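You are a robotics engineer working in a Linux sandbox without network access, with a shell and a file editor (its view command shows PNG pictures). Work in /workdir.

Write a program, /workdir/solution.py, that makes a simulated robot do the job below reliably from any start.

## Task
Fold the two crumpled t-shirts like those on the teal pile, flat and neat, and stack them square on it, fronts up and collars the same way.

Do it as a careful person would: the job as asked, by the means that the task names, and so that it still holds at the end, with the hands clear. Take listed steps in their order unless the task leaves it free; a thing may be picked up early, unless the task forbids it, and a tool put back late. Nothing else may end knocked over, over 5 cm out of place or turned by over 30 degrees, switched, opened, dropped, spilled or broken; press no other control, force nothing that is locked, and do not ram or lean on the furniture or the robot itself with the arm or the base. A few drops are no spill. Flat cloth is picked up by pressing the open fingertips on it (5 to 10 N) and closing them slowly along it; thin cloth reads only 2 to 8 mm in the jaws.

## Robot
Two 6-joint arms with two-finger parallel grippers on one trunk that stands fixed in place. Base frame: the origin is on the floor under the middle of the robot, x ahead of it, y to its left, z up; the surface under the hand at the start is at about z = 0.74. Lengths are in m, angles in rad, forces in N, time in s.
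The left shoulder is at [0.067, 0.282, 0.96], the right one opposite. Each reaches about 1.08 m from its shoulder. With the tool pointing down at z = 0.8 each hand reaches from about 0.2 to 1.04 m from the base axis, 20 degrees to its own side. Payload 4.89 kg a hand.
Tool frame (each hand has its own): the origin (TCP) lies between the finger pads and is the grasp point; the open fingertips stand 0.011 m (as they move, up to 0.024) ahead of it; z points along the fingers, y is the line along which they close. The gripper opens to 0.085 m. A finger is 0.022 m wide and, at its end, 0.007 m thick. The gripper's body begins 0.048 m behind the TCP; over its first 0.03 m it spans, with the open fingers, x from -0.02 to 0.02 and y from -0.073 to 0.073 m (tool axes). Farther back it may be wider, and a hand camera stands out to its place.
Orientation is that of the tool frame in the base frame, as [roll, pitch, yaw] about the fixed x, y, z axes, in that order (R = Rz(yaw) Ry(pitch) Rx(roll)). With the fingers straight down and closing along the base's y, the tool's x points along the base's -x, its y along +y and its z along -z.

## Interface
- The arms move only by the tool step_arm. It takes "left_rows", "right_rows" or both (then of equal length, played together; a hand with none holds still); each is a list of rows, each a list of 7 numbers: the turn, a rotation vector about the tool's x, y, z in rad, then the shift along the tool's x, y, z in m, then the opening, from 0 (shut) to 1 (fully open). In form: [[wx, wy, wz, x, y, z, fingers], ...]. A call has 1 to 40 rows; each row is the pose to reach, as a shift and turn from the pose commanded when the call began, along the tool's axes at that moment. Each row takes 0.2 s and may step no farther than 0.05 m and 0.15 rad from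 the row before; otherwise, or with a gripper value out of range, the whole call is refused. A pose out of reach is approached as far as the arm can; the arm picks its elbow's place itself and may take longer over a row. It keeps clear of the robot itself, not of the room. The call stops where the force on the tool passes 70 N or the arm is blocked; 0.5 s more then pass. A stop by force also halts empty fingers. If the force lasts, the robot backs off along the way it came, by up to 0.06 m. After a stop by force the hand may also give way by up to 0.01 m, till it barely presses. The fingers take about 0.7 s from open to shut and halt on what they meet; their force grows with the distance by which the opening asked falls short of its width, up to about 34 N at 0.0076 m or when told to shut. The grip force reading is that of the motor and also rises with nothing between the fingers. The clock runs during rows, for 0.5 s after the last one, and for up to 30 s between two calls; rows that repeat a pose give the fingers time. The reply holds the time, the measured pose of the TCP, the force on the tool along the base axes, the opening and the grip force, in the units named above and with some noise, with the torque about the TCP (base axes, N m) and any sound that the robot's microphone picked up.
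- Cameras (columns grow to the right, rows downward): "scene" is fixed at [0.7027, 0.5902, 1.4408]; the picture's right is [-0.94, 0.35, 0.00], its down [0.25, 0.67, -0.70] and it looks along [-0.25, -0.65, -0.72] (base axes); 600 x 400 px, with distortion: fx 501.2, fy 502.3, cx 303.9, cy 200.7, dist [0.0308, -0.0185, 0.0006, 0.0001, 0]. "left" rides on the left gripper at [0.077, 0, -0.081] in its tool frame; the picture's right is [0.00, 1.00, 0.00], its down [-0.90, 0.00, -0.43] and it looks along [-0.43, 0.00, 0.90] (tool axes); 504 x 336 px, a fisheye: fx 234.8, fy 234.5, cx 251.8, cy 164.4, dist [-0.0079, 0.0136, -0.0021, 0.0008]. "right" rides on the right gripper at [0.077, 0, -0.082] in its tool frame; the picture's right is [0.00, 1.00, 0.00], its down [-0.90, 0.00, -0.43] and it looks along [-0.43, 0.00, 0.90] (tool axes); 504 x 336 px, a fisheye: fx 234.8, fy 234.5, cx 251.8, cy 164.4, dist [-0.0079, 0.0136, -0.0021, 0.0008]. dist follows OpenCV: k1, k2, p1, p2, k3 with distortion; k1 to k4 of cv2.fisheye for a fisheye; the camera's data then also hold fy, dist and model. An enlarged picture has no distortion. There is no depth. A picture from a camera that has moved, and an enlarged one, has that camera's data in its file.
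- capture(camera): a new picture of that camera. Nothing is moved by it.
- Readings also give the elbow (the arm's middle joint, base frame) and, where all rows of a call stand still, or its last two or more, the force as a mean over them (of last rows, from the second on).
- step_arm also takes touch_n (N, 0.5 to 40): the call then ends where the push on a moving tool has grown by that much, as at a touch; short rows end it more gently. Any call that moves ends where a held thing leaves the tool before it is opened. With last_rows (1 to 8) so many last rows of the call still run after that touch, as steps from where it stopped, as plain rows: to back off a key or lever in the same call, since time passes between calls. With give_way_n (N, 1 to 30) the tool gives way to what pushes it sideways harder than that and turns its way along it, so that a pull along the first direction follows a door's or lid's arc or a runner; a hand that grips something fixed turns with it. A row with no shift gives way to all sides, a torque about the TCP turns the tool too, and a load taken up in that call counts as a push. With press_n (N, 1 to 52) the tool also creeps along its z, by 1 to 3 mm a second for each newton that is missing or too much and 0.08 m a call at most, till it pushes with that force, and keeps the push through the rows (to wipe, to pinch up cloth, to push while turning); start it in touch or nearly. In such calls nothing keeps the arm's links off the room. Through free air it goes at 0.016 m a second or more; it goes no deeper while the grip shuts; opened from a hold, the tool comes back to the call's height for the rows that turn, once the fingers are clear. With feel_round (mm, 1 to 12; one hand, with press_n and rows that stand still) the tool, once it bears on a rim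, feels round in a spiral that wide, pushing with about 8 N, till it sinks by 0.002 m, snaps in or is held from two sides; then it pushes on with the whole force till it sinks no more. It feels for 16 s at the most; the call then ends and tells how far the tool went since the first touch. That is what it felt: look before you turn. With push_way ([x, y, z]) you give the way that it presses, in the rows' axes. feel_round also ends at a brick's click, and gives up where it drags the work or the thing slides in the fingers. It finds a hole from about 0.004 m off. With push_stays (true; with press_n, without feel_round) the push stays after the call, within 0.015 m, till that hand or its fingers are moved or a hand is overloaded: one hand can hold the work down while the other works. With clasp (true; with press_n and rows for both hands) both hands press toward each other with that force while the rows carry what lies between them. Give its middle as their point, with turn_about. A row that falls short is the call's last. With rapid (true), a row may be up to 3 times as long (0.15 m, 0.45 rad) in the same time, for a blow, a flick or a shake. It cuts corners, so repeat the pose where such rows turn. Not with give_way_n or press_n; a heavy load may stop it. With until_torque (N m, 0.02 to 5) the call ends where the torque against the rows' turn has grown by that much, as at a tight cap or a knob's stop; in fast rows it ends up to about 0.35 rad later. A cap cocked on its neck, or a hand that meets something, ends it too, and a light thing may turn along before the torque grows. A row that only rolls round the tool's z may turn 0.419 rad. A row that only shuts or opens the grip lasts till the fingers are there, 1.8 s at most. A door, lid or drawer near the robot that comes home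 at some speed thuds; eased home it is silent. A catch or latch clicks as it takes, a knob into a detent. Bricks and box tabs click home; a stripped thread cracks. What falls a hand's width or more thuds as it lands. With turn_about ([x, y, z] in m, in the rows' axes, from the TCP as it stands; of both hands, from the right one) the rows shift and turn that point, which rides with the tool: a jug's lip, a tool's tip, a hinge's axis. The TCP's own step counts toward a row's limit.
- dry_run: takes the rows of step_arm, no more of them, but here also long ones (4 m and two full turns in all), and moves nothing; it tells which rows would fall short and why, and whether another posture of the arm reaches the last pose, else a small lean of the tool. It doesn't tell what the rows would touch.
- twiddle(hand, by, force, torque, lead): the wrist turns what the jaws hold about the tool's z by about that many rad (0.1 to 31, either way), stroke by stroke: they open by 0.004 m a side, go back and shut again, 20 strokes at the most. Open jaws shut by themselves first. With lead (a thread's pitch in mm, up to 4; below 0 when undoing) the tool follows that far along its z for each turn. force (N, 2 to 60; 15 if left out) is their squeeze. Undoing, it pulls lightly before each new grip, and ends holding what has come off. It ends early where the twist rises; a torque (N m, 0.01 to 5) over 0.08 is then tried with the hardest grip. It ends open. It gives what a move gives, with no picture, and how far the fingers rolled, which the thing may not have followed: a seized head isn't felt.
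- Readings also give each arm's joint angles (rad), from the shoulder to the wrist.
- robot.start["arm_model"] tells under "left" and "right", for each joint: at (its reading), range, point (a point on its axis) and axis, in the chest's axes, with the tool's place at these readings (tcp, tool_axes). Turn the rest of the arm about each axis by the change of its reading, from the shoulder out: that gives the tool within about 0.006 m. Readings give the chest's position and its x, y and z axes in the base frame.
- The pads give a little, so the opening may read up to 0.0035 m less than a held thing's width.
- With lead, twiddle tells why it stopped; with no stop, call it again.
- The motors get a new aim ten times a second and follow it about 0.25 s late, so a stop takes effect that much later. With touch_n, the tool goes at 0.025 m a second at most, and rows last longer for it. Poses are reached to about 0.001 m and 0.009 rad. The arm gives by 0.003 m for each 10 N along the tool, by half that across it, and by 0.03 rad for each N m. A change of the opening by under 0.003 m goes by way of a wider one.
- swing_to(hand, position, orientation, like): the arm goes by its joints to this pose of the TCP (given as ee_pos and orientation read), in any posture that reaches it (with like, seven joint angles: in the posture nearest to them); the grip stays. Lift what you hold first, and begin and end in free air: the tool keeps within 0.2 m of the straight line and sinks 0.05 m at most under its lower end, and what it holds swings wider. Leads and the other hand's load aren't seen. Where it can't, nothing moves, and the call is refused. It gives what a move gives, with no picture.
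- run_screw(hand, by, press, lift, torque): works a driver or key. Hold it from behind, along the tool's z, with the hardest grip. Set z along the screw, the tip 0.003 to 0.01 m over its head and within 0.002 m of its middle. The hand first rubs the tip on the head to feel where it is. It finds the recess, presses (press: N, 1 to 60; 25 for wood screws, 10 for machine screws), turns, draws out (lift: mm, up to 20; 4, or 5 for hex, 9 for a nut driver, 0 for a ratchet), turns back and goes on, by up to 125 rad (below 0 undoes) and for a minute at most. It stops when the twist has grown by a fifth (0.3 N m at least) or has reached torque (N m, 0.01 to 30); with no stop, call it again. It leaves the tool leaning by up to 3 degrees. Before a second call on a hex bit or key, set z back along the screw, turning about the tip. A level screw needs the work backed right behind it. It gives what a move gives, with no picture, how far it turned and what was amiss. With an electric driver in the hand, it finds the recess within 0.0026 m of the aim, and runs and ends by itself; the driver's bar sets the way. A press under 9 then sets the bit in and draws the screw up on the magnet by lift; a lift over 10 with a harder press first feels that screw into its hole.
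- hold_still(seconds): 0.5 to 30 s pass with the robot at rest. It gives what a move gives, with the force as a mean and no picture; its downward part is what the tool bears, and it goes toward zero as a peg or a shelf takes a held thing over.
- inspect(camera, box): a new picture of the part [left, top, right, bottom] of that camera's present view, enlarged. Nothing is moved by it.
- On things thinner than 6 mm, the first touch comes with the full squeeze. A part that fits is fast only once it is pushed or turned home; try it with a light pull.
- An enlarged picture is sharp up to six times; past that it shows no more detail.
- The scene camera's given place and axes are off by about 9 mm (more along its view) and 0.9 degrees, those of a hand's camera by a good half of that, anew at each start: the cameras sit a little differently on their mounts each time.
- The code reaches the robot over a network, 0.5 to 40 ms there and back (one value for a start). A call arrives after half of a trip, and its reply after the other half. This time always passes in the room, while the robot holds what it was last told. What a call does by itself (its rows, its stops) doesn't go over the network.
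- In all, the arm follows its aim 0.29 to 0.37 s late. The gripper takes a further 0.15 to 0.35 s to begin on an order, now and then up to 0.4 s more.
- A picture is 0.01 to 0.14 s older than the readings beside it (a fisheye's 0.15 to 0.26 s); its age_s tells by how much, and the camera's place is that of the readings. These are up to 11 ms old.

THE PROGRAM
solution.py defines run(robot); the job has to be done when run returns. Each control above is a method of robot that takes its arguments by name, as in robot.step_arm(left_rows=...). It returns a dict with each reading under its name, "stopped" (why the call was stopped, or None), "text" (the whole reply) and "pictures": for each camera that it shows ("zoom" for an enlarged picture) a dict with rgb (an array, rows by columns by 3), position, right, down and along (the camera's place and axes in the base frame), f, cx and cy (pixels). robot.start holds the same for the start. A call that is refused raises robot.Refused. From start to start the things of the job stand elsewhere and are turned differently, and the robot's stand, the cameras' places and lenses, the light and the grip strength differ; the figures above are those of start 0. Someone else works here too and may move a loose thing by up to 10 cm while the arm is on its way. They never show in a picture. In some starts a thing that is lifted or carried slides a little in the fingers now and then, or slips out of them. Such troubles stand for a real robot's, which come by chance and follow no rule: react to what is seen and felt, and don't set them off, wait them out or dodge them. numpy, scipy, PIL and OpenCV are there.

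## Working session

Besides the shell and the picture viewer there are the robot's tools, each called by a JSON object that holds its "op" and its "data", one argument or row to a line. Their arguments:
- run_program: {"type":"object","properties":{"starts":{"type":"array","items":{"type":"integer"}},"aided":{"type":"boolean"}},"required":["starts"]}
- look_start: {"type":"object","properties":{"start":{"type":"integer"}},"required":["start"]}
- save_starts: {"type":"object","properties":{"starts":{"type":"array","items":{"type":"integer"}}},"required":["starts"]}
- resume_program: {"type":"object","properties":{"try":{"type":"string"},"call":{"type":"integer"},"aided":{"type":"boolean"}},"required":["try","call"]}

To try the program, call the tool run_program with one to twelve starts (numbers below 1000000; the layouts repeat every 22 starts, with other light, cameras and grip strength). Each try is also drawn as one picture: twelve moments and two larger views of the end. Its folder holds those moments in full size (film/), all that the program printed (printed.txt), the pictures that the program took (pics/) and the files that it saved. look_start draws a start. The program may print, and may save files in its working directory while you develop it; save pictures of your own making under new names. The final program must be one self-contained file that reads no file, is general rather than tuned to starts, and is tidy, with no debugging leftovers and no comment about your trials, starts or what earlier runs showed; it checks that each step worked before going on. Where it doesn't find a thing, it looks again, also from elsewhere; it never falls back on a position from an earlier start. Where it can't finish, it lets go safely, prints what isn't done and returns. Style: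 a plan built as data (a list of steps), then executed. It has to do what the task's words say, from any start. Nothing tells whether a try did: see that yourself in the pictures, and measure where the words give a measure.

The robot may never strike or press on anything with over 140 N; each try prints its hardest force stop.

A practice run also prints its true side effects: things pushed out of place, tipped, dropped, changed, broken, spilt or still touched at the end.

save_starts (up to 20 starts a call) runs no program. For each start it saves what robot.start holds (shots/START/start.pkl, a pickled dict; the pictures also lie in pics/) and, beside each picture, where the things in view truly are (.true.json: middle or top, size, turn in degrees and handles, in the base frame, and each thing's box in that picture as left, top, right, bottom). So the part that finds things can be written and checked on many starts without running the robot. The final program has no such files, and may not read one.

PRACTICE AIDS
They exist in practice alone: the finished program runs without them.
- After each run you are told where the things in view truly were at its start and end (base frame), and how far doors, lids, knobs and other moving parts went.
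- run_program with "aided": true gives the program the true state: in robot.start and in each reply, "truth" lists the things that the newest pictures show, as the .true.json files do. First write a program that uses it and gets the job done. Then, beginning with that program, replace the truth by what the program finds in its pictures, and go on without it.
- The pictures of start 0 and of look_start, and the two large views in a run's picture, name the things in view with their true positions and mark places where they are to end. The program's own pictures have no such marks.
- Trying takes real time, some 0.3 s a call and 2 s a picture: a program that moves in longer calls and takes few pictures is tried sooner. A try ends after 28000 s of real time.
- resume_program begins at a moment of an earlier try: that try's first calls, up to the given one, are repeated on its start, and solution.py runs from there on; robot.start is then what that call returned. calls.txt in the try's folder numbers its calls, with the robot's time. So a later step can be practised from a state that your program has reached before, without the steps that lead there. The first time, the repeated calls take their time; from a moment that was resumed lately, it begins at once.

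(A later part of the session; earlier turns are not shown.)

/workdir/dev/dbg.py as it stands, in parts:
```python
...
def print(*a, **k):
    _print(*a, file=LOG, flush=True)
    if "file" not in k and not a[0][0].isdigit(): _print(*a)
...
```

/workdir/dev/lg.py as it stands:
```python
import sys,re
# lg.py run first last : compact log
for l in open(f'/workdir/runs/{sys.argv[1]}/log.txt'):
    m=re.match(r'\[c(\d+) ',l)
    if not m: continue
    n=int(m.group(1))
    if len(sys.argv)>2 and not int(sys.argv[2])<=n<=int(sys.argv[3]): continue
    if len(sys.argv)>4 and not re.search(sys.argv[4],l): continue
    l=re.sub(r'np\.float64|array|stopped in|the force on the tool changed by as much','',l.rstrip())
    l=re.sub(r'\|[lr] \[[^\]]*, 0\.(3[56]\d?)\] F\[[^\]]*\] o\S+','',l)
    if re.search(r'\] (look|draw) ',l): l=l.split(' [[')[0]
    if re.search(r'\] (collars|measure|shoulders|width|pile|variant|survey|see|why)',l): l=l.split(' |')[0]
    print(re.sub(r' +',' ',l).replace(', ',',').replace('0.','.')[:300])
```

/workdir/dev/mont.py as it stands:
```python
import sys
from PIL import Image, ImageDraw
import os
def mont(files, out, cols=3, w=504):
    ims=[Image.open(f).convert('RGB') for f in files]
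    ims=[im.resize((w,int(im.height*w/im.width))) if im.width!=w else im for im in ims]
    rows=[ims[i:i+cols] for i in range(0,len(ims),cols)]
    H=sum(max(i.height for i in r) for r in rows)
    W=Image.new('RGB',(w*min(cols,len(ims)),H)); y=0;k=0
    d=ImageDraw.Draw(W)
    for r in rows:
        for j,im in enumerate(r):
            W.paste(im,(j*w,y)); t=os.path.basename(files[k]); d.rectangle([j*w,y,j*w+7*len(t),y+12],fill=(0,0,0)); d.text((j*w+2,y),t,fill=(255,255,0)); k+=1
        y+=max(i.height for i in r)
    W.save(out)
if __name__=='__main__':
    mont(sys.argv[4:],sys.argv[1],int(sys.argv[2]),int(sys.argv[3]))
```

View /workdir/m.png

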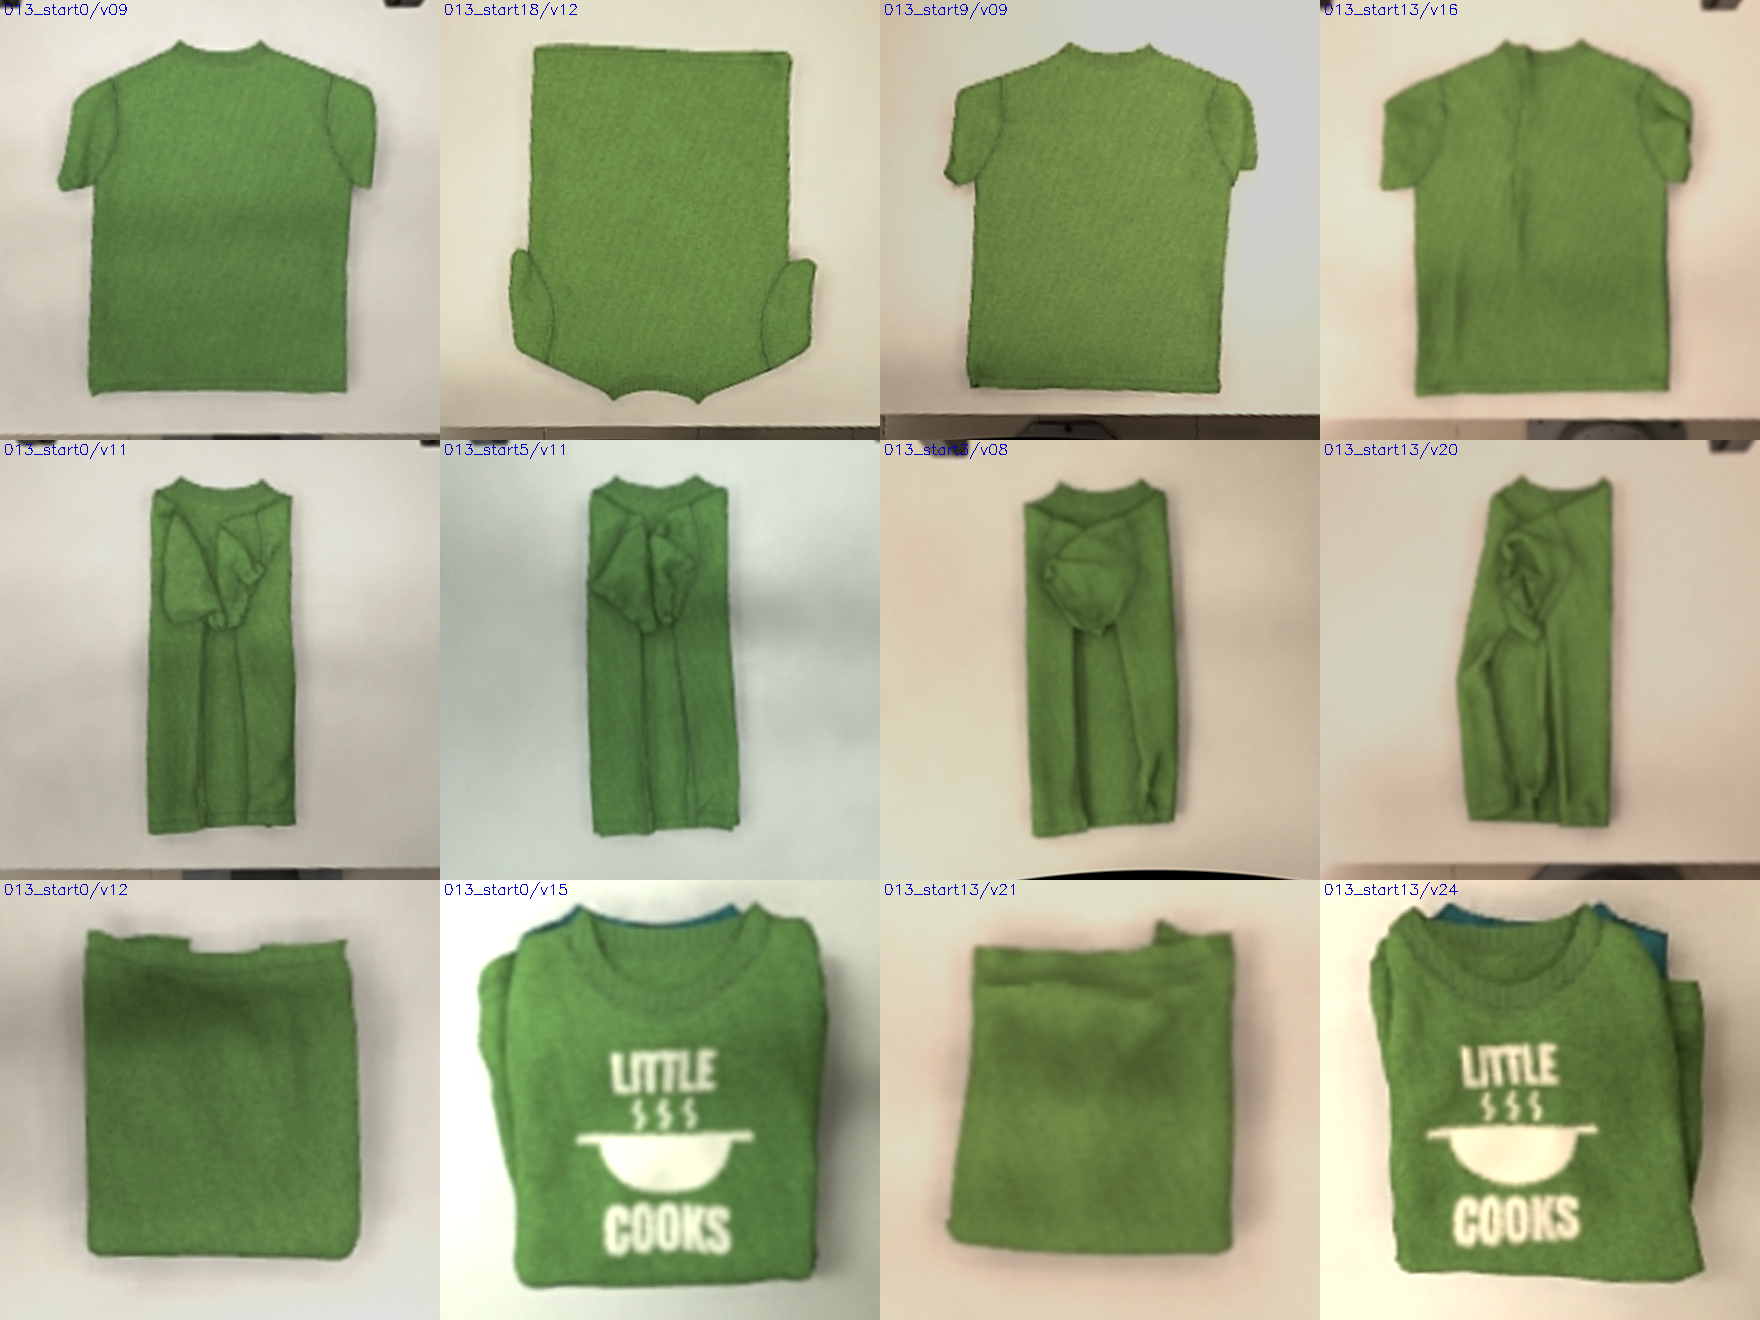

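```bash
cd /workdir; ls runs/010_start0 runs/012_start0 runs/011_start0| tr '\n' ' '; cat dev/f2.py | head -60; cat dev/st.py | head -30; cat dev/mock.py
```

```text
runs/010_start0: c01.pkl c02.pkl calls.txt film film.png k01.png k02.png k03.png k04.png k05.png log.txt o01.png o02.png o03.png pics printed.txt solution.py v01.pkl v02.pkl  runs/011_start0: c01.pkl c02.pkl c03.pkl calls.txt film film.png k01.png k02.png k03.png k04.png k05.png k06.png k07.png log.txt o01.png o02.png o03.png o04.png pics printed.txt solution.py v01.pkl v02.pkl v03.pkl  runs/012_start0: c01.pkl c02.pkl calls.txt film film.png k01.png k02.png k03.png k04.png k05.png k06.png k07.png k08.png log.txt o01.png o02.png o03.png pics printed.txt solution.py v01.pkl v02.pkl def fit_package(s, f):
    return fit_frame(s, np.vstack([polyline([(k * 0.09, -0.05), (k * 0.09, -0.2)]) for k in (1, -1)] + [polyline([(-0.07, -0.222), (0.07, -0.222)])]), f)

def spin(c, centre, to, degrees, force=4, width=0.07):
    arms = c.arms; h = handiest(centre)
    yaw = arm_plane(h, centre)[0] - degrees / 2
    arms.move({h: Aim(over(centre, 0.11), yaw, width / JAWS, roll=0), OTHER[h]: c.resting(OTHER[h])},
              {"step": SLOW, h: Aim(over(centre, 0.006))}, hold=1)
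    c.note("over")
    arms.move({"rows": 4, h: Aim()}, {h: Aim(over(to, 0.006), yaw + degrees)}, step=SLOW, hold=1, press_n=force)
    c.note("spun")
    arms.move({"step": SLOW, h: Aim(over(to, 0.04))}, {h: Aim(over(to, 0.12))})

def transport(c, colour, s, f, pile, top, V):
    arms = c.arms
    sign = 1 if V["end"] == "fold" else -1     # inward, along up
    edges = [edge_along(s, f.world((k * V["u"], -0.12)), -sign * f.up) for k in (1, -1)]
    ps = by_side(*[edge_pinch(p, sign * f.up, V["depth"], 0.012, height=0.005, force=V["force"]) for p in edges])
    c.pinch(ps, {h: -SIDE[h] * 90 for h in HANDS})
    ends = {h: p.xy + p.sweep for h, p in ps.items()}
    mid, width, line = sum(ends.values()) / 2, dist(*ends.values()), unit(ends["left"] - ends["right"])
    held = f.own(mid); drop = -held[1] if sign > 0 else 0.222 + held[1]
    inward = sign * f.up
    c.carry(*[c.pair(mid + drop * (1 - np.cos(t)) * inward, line, width, 0.01 + drop * np.sin(t)) for t in np.radians([15, 30, 45, 60, 75])],
            c.pair(mid + 0.9 * drop * inward, line, width, drop + top + 0.06), step=SLOW)
    c.note("scene", "hanging")
    way = -sign * pile.up
    end = pile.world((-held[0], held[1])) + V["beyond"] * way
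    foot = end - (drop + V["drag"]) * way
    swing = wrap(heading(pile.across) - heading(line), 180); across = direction(heading(line) + swing)
    yaws = {h: arms.yaw[h] + swing for h in HANDS}
    P = lambda xy, z, **kw: c.pair(xy, across, width, z, **kw)
    c.carry({"step": 0.06, **P(foot, drop + top + 0.05, yaws=yaws)}, {"rows": 3, "left": Aim()}, step=SLOW)
    c.note("scene", "over pile")
    rolls = lambda share: {h: c.trailing(h, way, V["tilt"][h] * share) for h in HANDS}
    c.carry(P(foot, drop + top + 0.012),
            *[P(foot + (drop + V["drag"]) * np.sin(t) ** V["bow"] * way, top + 0.012 + drop * np.cos(t) ** V["bow"], rolls=rolls(np.sin(t)))
              for t in np.radians(np.linspace(12, 89.99, 9))], step=SLOW)
    c.note("laid"); c.note("scene", "laid")
    c.let_go(HANDS, V["open"], 0.03 * way)
    c.places[colour] = pile.world((0, -0.11))

def report(c, colour, pile, level):
    s = c.look(colour, 0.36, level, "right"); c.note("draw", s, pile.world(PACKAGE)); measure(c, s, pile); c.note("scene")
    return s

def transport1(c, colour, s, f, pile, top, V):
    arms = c.arms; h = "right"
    sign = 1 if V["end"] == "fold" else -1     # inward, along up
    inward, way = sign * f.up, -sign * pile.up
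    p = edge_pinch(edge_along(s, f.world((0, -0.12)), -inward), inward, V["depth"], 0.012, height=0.005, force=V["force"])
    swing = wrap(heading(way) - heading(inward))
    if abs(swing) > 150: swing = swing % 360
    c.pinch({h: p}, {h: 20 - swing / 2})
    mid = p.xy + p.sweep
    held = f.own(mid); drop = -held[1] if sign > 0 else 0.222 + held[1]
    A = lambda xy, z, *a, **kw: {h: Aim(over(xy, z), *a, **kw)}
    c.carry(*[A(mid + drop * (1 - np.cos(t)) * inward, 0.01 + drop * np.sin(t)) for t in np.radians([15, 30, 45, 60, 75])],
            A(mid + 0.9 * drop * inward, drop + top + 0.06), step=SLOW)
    c.note("scene", "hanging")
STATE = {'mounts': {'left': [-0.003775, -0.002097, 0.002571, 0.002154, -0.001102, 0.005837], 'right': [0.002376, 0.000391, 0.011106, -0.011125, 0.012057, 0.00596]}, 'middle': [0.568, 0.092221], 'places': {'teal': [0.477016, -0.337779], 'green': [0.677584, -0.061765], 'orange': [0.697765, 0.073574]}, 'table': {'near': 0.288, 'far': 0.982, 'left': 0.852}, 'yaw': {'left': 0, 'right': 0}, 'roll': {'left': 0, 'right': 0}}
def restore(robot):
    c = Cell(Spy(robot)); A = lambda d: {k: np.array(v) for k, v in d.items()}
    c.mounts, c.places, c.middle = A(STATE["mounts"]), A(STATE["places"]), np.array(STATE["middle"])
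    c.table = Table.__new__(Table); c.table.__dict__.update(STATE["table"]); c.arms.yaw = dict(STATE["yaw"]); c.arms.roll = dict(STATE["roll"])
    return c
def peek(c, colour, level=0.004):
    hand = min(HANDS, key=lambda h: dist(c.arms.place(h)[:2], c.places[colour]))
    s = find_shape(c.capture(hand), colour, c.table, level); c.note("look", s); return s
"""Kinematic stand-in: replays the survey pictures of a recorded run, then renders a still table."""
import sys, os, glob, json, pickle, runpy, numpy as np, cv2
from scipy.spatial.transform import Rotation as Rot
sys.path.insert(0, '/workdir/dev')
from vis import load, ortho
class Refused(Exception): pass
class Mock:
    Refused = Refused
    def __init__(s, n):
        s.start = pickle.load(open(f'/workdir/shots/{n}/start.pkl', 'rb'))
        s.r = {k: v for k, v in s.start.items() if k != 'pictures'}
        fs = [f for f in sorted(glob.glob(f'/workdir/runs/005_start{n}/pics/*.png')) if '000_' not in f]
        s.queue = [load(f) for f in fs]; s.t = 0
        s.B = (0.0, 1.4, -1.0, 1.2)
        s.tex = ortho(s.queue[1], *s.B, 0.75)
        f = s.tex.astype(float) + 1; s.tex[(f.max(2) < 1.6 * f.min(2)) | (f.max(2) < 45)] = (215, 210, 205)
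        s.calls = []
    def step_arm(s, left_rows=None, right_rows=None, rapid=False, **kw):
        assert not (rapid and ('press_n' in kw or 'give_way_n' in kw))
        if left_rows and right_rows: assert len(left_rows) == len(right_rows)
        for h, rows in (('left', left_rows), ('right', right_rows)):
            if not rows: continue
            assert 1 <= len(rows) <= 40
            json.dumps(rows)
            R = np.array([[0] * 7] + rows, float)
            k = 3 if rapid else 1
            assert np.linalg.norm(np.diff(R[:, 3:6], axis=0), axis=1).max() <= 0.05 * k + 1e-9, 'shift'
            q = Rot.from_rotvec(R[:, :3]); assert (q[:-1].inv() * q[1:]).magnitude().max() <= 0.15 * k, 'turn'
            assert (0 <= R[:, 6]).all() and (R[:, 6] <= 1).all()
            A = Rot.from_euler('xyz', s.r[h + '_orientation'])
            s.r[h + '_ee_pos'] = (s.r[h + '_ee_pos'] + A.apply(R[-1, 3:6])).round(4).tolist()
            s.r[h + '_orientation'] = (A * q[-1]).as_euler('xyz').round(3).tolist()
            s.r[h + '_opening'] = max(0.004, R[-1, 6] * 0.085); n = len(rows)
        s.t += 0.2 * n + 0.5; s.r['time'] = s.t; s.r['stopped'] = None
        return dict(s.r)
    def paint(s, outline, colour):
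        im = s.tex; f = im.astype(float) + 1
        im[(f[..., 2] < 0.7 * np.maximum(f[..., 0], f[..., 1])) & ((f[..., 0] > f[..., 1]) == (colour == 'orange'))] = (215, 210, 205)
        o = np.asarray(outline); px = np.c_[(s.B[3] - o[:, 1]) / 0.002, (s.B[1] - o[:, 0]) / 0.002]
        cv2.fillPoly(im, [np.rint(px * 16).astype(np.int32)], (200, 110, 40) if colour == 'orange' else (80, 130, 50), shift=4)
    def hold_still(s, seconds): s.t += seconds; s.r['time'] = s.t; return dict(s.r)
    def capture(s, camera):
        if camera == 'scene': return {'pictures': {'scene': s.start['pictures']['scene']}}
        if s.queue: return {'pictures': {camera: s.queue.pop(0)}}
        p = dict(s.start['pictures'][camera]); A0 = Rot.from_euler('xyz', s.start[camera + '_orientation']); A = Rot.from_euler('xyz', s.r[camera + '_orientation'])
        D = A * A0.inv()
        p['position'] = s.r[camera + '_ee_pos'] + D.apply(p['position'] - np.array(s.start[camera + '_ee_pos']))
        for k in ('right', 'down', 'along'): p[k] = D.apply(p[k])
        v, u = np.mgrid[:336, :504]; x, y = (u - p['cx']) / p['f'], (v - p['cy']) / p['fy']; th = np.hypot(x, y) + 1e-9
        d = (np.sin(th) * x / th)[..., None] * p['right'] + (np.sin(th) * y / th)[..., None] * p['down'] + np.cos(th)[..., None] * p['along']
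        W = p['position'] + d * ((0.745 - p['position'][2]) / np.minimum(d[..., 2], -1e-3))[..., None]
        p['rgb'] = cv2.remap(s.tex, ((s.B[3] - W[..., 1]) / 0.002).astype('f4'), ((s.B[1] - W[..., 0]) / 0.002).astype('f4'), cv2.INTER_LINEAR)
        return {'pictures': {camera: p}}
    def inspect(s, camera, box): return {'pictures': {'zoom': s.capture(camera)['pictures'][camera]}}
if __name__ == '__main__':
    os.makedirs('/tmp/mock', exist_ok=True); os.chdir('/tmp/mock')
    for f in glob.glob('*'): os.remove(f)
    m = Mock(int(sys.argv[1])); runpy.run_path('/workdir/solution.py')['run'](m); print('mock time', round(m.t))
```

```bash
cd /workdir; sed -n 60,90p dev/f2.py; python3 dev/mont.py m.png 4 480 runs/012_start0/k0[1-8].png runs/012_start0/o0*.png
```

```text
    c.note("scene", "hanging")
    end = pile.world((-held[0], held[1])) + V["beyond"] * way
    foot = end - (drop + V["drag"]) * way
    c.carry({"step": 0.06, "rows": int(abs(swing) / 14) + 1, **A(foot, drop + top + 0.05, arms.yaw[h] + swing)}, {"rows": 4, h: Aim()}, step=0.05)
    c.note("scene", "over pile")
    c.carry(A(foot, drop + top + 0.012),
            *[A(foot + (drop + V["drag"]) * np.sin(t) ** V["bow"] * way, top + 0.012 + drop * np.cos(t) ** V["bow"], roll=c.trailing(h, way, V["tilt"] * np.sin(t)))
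              for t in np.radians(np.linspace(12, 89.99, 9))], step=SLOW)
    c.note("laid"); c.note("scene", "laid")
    c.let_go([h], V["open"], 0.03 * way)
    c.places[colour] = pile.world((0, -0.11))
```

View /workdir/m.png

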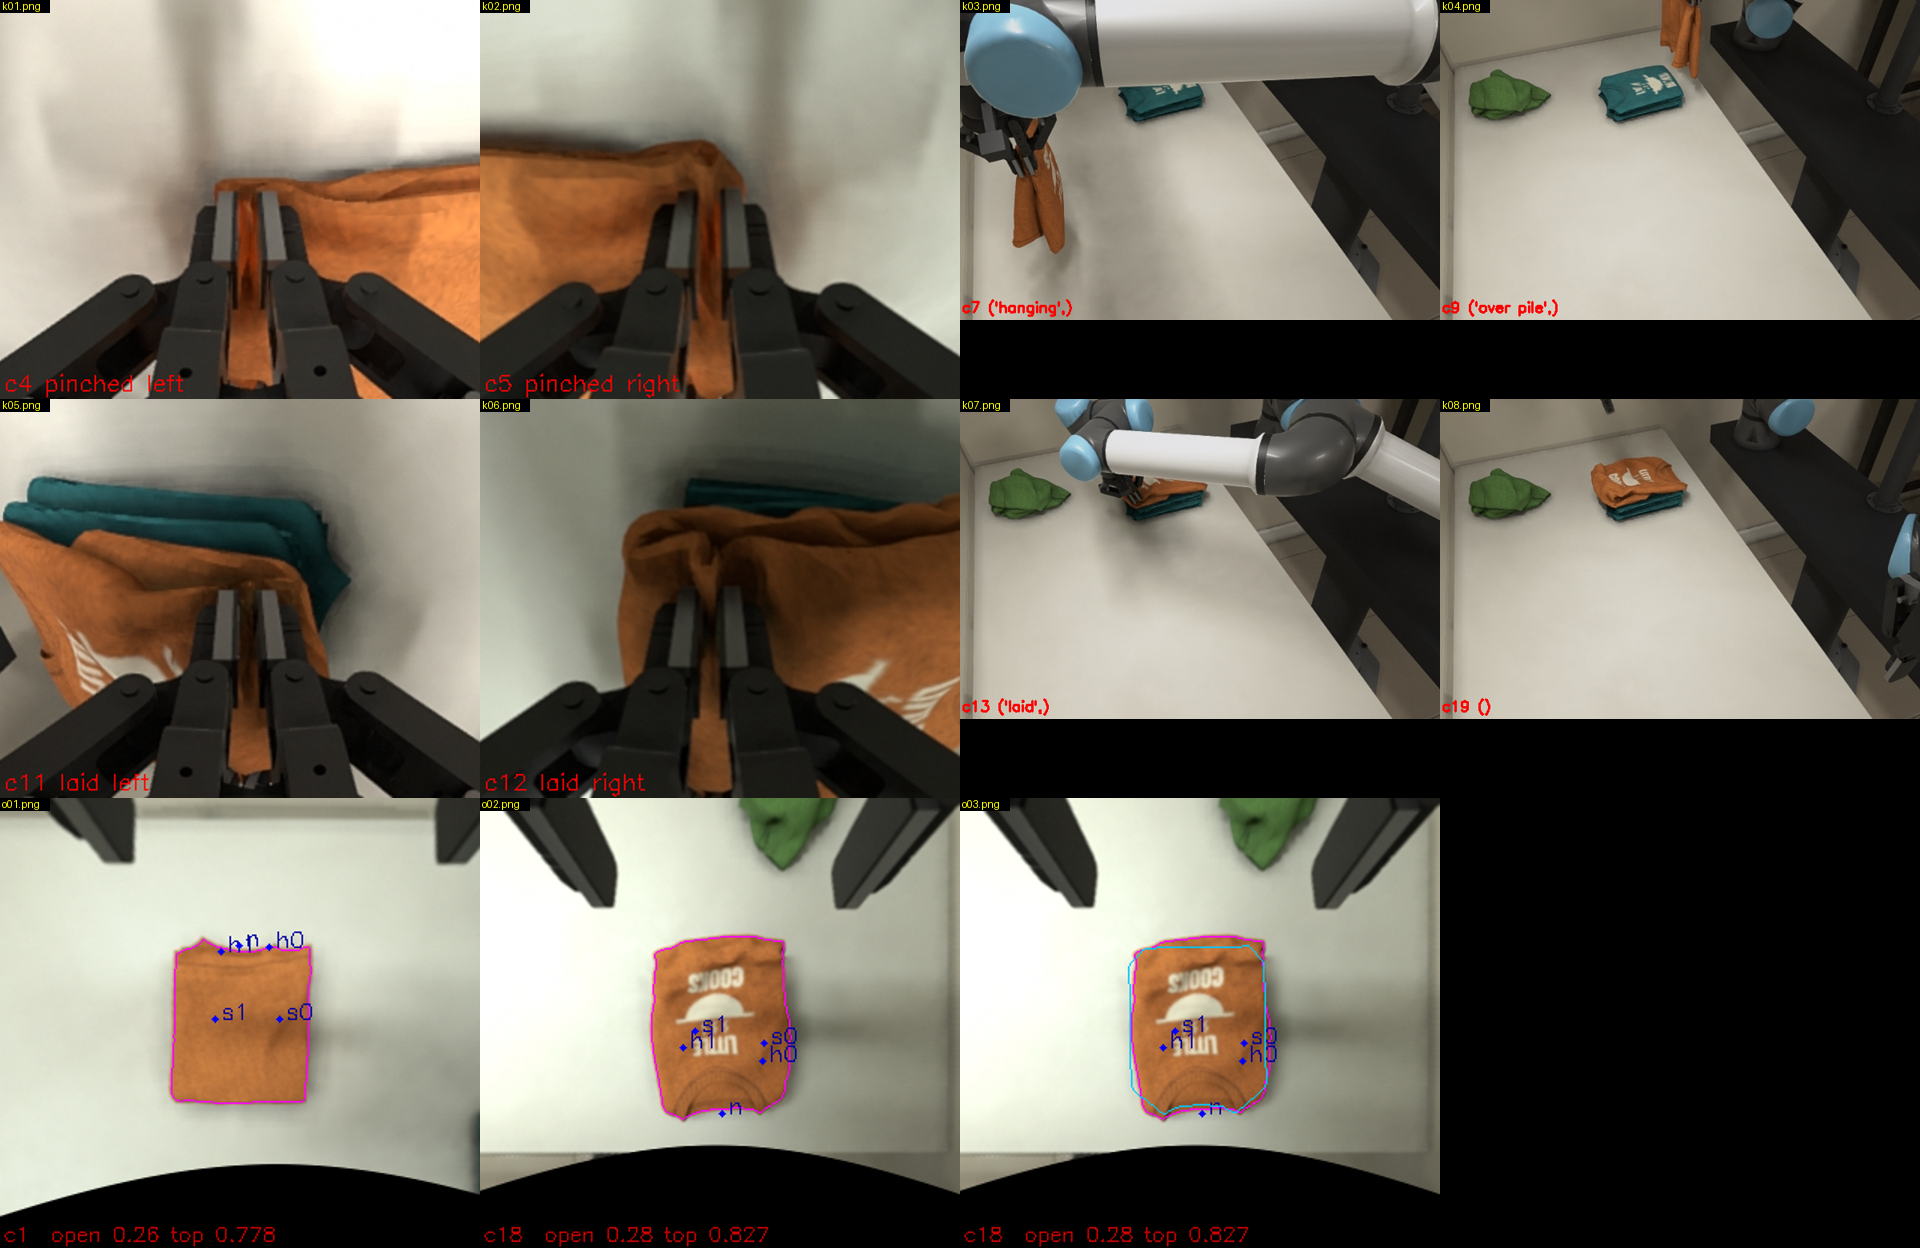

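```bash
cd /workdir; python3 dev/mont.py m.png 4 480 runs/010_start0/k0[1-8].png runs/010_start0/o0[12].png; cat runs/010_start0/log.txt | cut -c1-200 | head -30
```

```text
[c1 139s/547] look o01 orange [0.698 0.074] area 0.0372 len 0.269 True open 0.26 top 0.778 [[0.802, 0.036, 0.749], [0.795, 0.1, 0.751], [0.705, 0.021, 0.748], [0.706, 0.108, 0.761]] [0.804, 0.075, 0.7
[c1 139s/547] measure [0.816 0.071] -1.2 0.001 hem [-0.221, -0.224, -0.222] sides [[0.091, 0.09, 0.092, 0.0, 0.0], [-0.092, -0.091, -0.089, 0.0, 0.0]] top [-0.013, -0.014, -0.019, -0.006, -0.02]  |l [
[c2 142s/562] over {'right': (array([0.602, 0.076]), -91)}  |l [0.448, 0.519, 0.359] F[0.5, 0.0, 0.7] o0.0243 |r [0.603, 0.076, 0.009] F[-0.2, 0.4, 0.9] o0.0425
[c3 144s/644] pinched  |l [0.448, 0.519, 0.359] F[-0.3, 0.0, 0.2] o0.0243 |r [0.622, 0.077, 0.005] F[-2.3, -0.3, 8.7] o0.006
[c4 148s/711] carried  |l [0.448, 0.519, 0.359] F[0.6, -0.2, -0.3] o0.0243 |r [0.8, 0.07, 0.29] F[0.3, -0.2, 0.0] o0.0045
[c4 148s/711] scene hanging  |l [0.448, 0.519, 0.359] F[0.6, -0.2, -0.3] o0.0243 |r [0.8, 0.07, 0.29] F[0.3, -0.2, 0.0] o0.0045
[c6 152s/794] carried  |l [0.448, 0.519, 0.359] F[-0.5, -0.4, 0.4] o0.0243 |r [0.604, -0.334, 0.287] F[-0.2, 0.5, 0.3] o0.0041
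[c6 152s/794] scene over pile  |l [0.448, 0.519, 0.359] F[-0.5, -0.4, 0.4] o0.0243 |r [0.604, -0.334, 0.287] F[-0.2, 0.5, 0.3] o0.0041
[c8 154s/847] carried  |l [0.448, 0.52, 0.359] F[-0.5, -1.1, 0.4] o0.0243 |r [0.42, -0.34, 0.117] F[0.4, 0.5, -0.1] o0.0041
[c8 154s/847] laid  |l [0.448, 0.52, 0.359] F[-0.5, -1.1, 0.4] o0.0243 |r [0.42, -0.34, 0.117] F[0.4, 0.5, -0.1] o0.0041
[c9 154s/850] scene laid  |l [0.448, 0.52, 0.359] F[-0.5, -1.1, 0.4] o0.0243 |r [0.42, -0.34, 0.117] F[0.4, 0.5, -0.1] o0.0041
[c13 158s/916] look o02 orange [ 0.48  -0.323] area 0.0390 len 0.276 True open 0.27 top 0.825 [[0.539, -0.274, 0.787], [0.572, -0.377, 0.793], [0.514, -0.268, 0.811], [0.488, -0.358, 0.786]] [0.581, -
[c13 158s/916] draw o03 orange [ 0.48  -0.323] area 0.0390 len 0.276 True open 0.27 top 0.825 [[0.539, -0.274, 0.787], [0.572, -0.377, 0.793], [0.514, -0.268, 0.811], [0.488, -0.358, 0.786]] [0.581, -
[c13 158s/916] measure [ 0.592 -0.336] 1.0 0.0 hem [-0.202, -0.22, -0.234] sides [[0.107, 0.106, 0.095, -0.0, -0.0], [-0.069, -0.079, -0.076, -0.0, -0.0]] top [-0.1, -0.001, 0.017, -0.007, -0.009]  |l
[c13 158s/916] scene  |l [0.449, 0.513, 0.36] F[0.3, 0.4, -0.2] o0.0243 |r [0.535, -0.335, 0.244] F[0.3, -0.3, -0.1] o0.0854
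```

View /workdir/m.png

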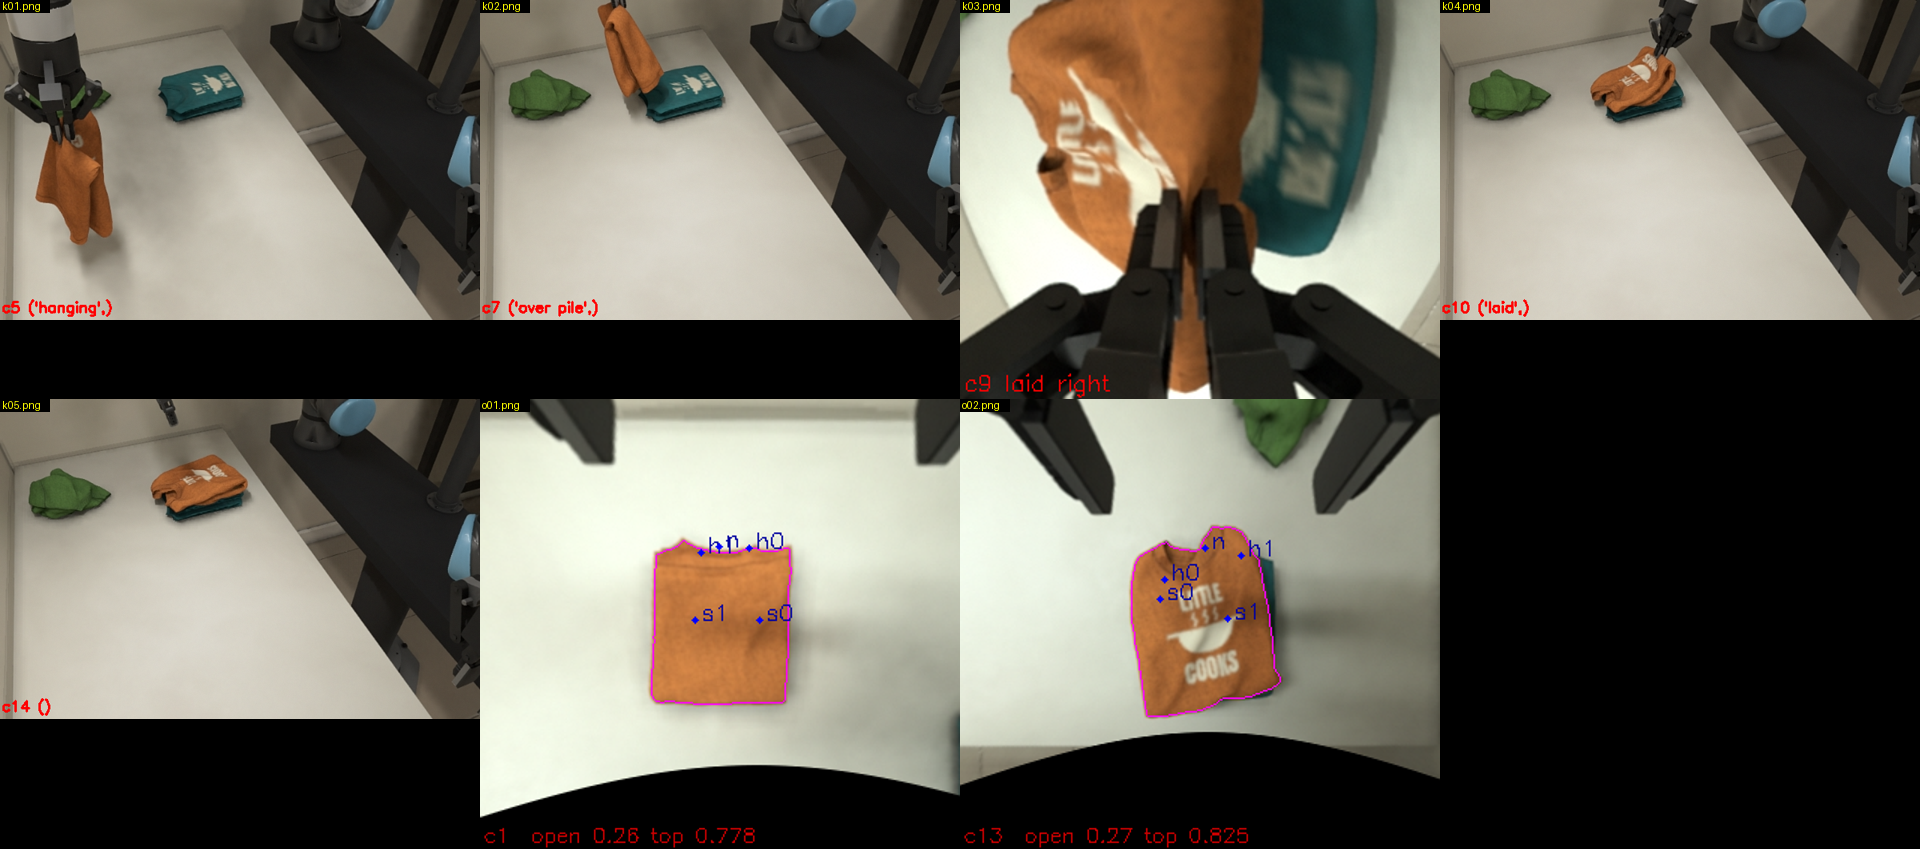

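```bash
cd /workdir; python3 - <<'EOF'
import re
for s in (0,3,5,9,13,18):
    for l in open(f'runs/013_start{s}/log.txt'):
        F=[max(abs(float(v)) for v in m.split(',')) for m in re.findall(r'F\[([^\]]*)\]',l)]
        if F and max(F)>16: print(s,l[:60].strip(),F)
EOF
sed -n 156,166p runs/013_start13/calls.txt;  sed -n 15,24p runs/013_start13/calls.txt; python3 dev/lg.py 013_start13 158 176 | cut -c1-220; grep -n "" runs/013_start0/calls.txt | sed -n 92,100p
```

```text
3 [c104 203s/3903] over {'left': (array([0.542, 0.41 ]), array [19.7, 1.1]
3 [c125 243s/4926] over {'left': (array([0.873, 0.256]), array [16.7, 1.7]
156 342.5 s step_arm
157 345.3 s step_arm
158 345.4 s capture
159 347.8 s step_arm
160 354.2 s step_arm
161 355.4 s step_arm
162 357.5 s step_arm
163 357.5 s capture
164 360.2 s step_arm
165 360.3 s capture
166 362.8 s step_arm
15 9.7 s capture
16 19.7 s step_arm
17 19.8 s capture
18 23.9 s step_arm
19 26.5 s step_arm
20 28.6 s step_arm
21 31.0 s step_arm
22 31.0 s capture
23 33.8 s step_arm
24 37.3 s step_arm
[c158 345s/5739] look o21 green [.761 .185] area .0363 len .271 True open .26 top .781
[c158 345s/5739] package [.866 .181] -2.7 .0024 low [-.204,-.207,-.205] sides [[.086,.09,.096],[-.087,-.09,-.093]] top [.009,.011,-.005,-.007,-.006]
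[c163 358s/5949] look o22 green [.6 .169] area .0357 len .269 True open .26 top .782
[c163 358s/5949] package [.496 .161] -176.5 .0031 low [-.204,-.206,-.206] sides [[.084,.088,.093],[-.088,-.089,-.089]] top [.008,.01,-.005,-.005,-.006]
[c165 360s/5957] look o23 teal [ .576 -.238] area .0355 len .251 True None None
[c165 360s/5957] pile [ .692 -.236] 1.0 .0032 
[c166 363s/5983] over {'left': (([.688,.239]),([-87.,.,.])),'right': (([.698,.107]),([93.,.,.]))} |l [.69,.242,.008] F[-.2,.6,2.5] o.0401 |r [.695,.111,.011] F[.8,.7,2.0] o.0408
[c167 366s/6081] pinched |l [.668,.238,.008] F[1.9,.0,7.5] o.0071 |r [.679,.107,.009] F[1.9,-.3,6.6] o.0063
[c168 369s/6170] carried |l [.481,.226,.332] F[-.5,-.3,.4] o.0065 |r [.489,.095,.331] F[-.4,.1,-.5] o.006
[c169 372s/6240] carried |l [.707,-.168,.319] F[.1,.3,-.8] o.0065 |r [.712,-.299,.316] F[.6,.6,-.5] o.006
[c169 372s/6240] scene over pile |l [.707,-.168,.319] F[.1,.3,-.8] o.0065 |r [.712,-.299,.316] F[.6,.6,-.5] o.006
[c171 375s/6361] carried |l [.485,-.177,.066] F[-.1,-.3,-.2] o.0065 |r [.481,-.309,.07] F[-1.0,-.7,.6] o.0049
[c171 375s/6361] laid |l [.485,-.177,.066] F[-.1,-.3,-.2] o.0065 |r [.481,-.309,.07] F[-1.0,-.7,.6] o.0049
[c174 380s/6429] look o24 green [ .565 -.243] area .0380 len .274 True open .28 top .82
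[c174 380s/6430] stack [ .679 -.237] 2.8 .0058 low [-.226,-.219,-.213] sides [[.097,.089,.09],[-.096,-.097,-.088]] top [-.046,-.01,-.01,-.007,-.004]
[c174 380s/6430] scene stack |r [.636,-.239,.299] F[.3,-.3,-.2] o.0852
92:92 192.0 s capture
93:93 194.4 s step_arm
94:94 200.9 s step_arm
95:95 202.0 s step_arm
96:96 204.1 s step_arm
97:97 204.1 s capture
98:98 206.1 s step_arm
99:99 206.1 s capture
100:100 208.6 s step_arm
```

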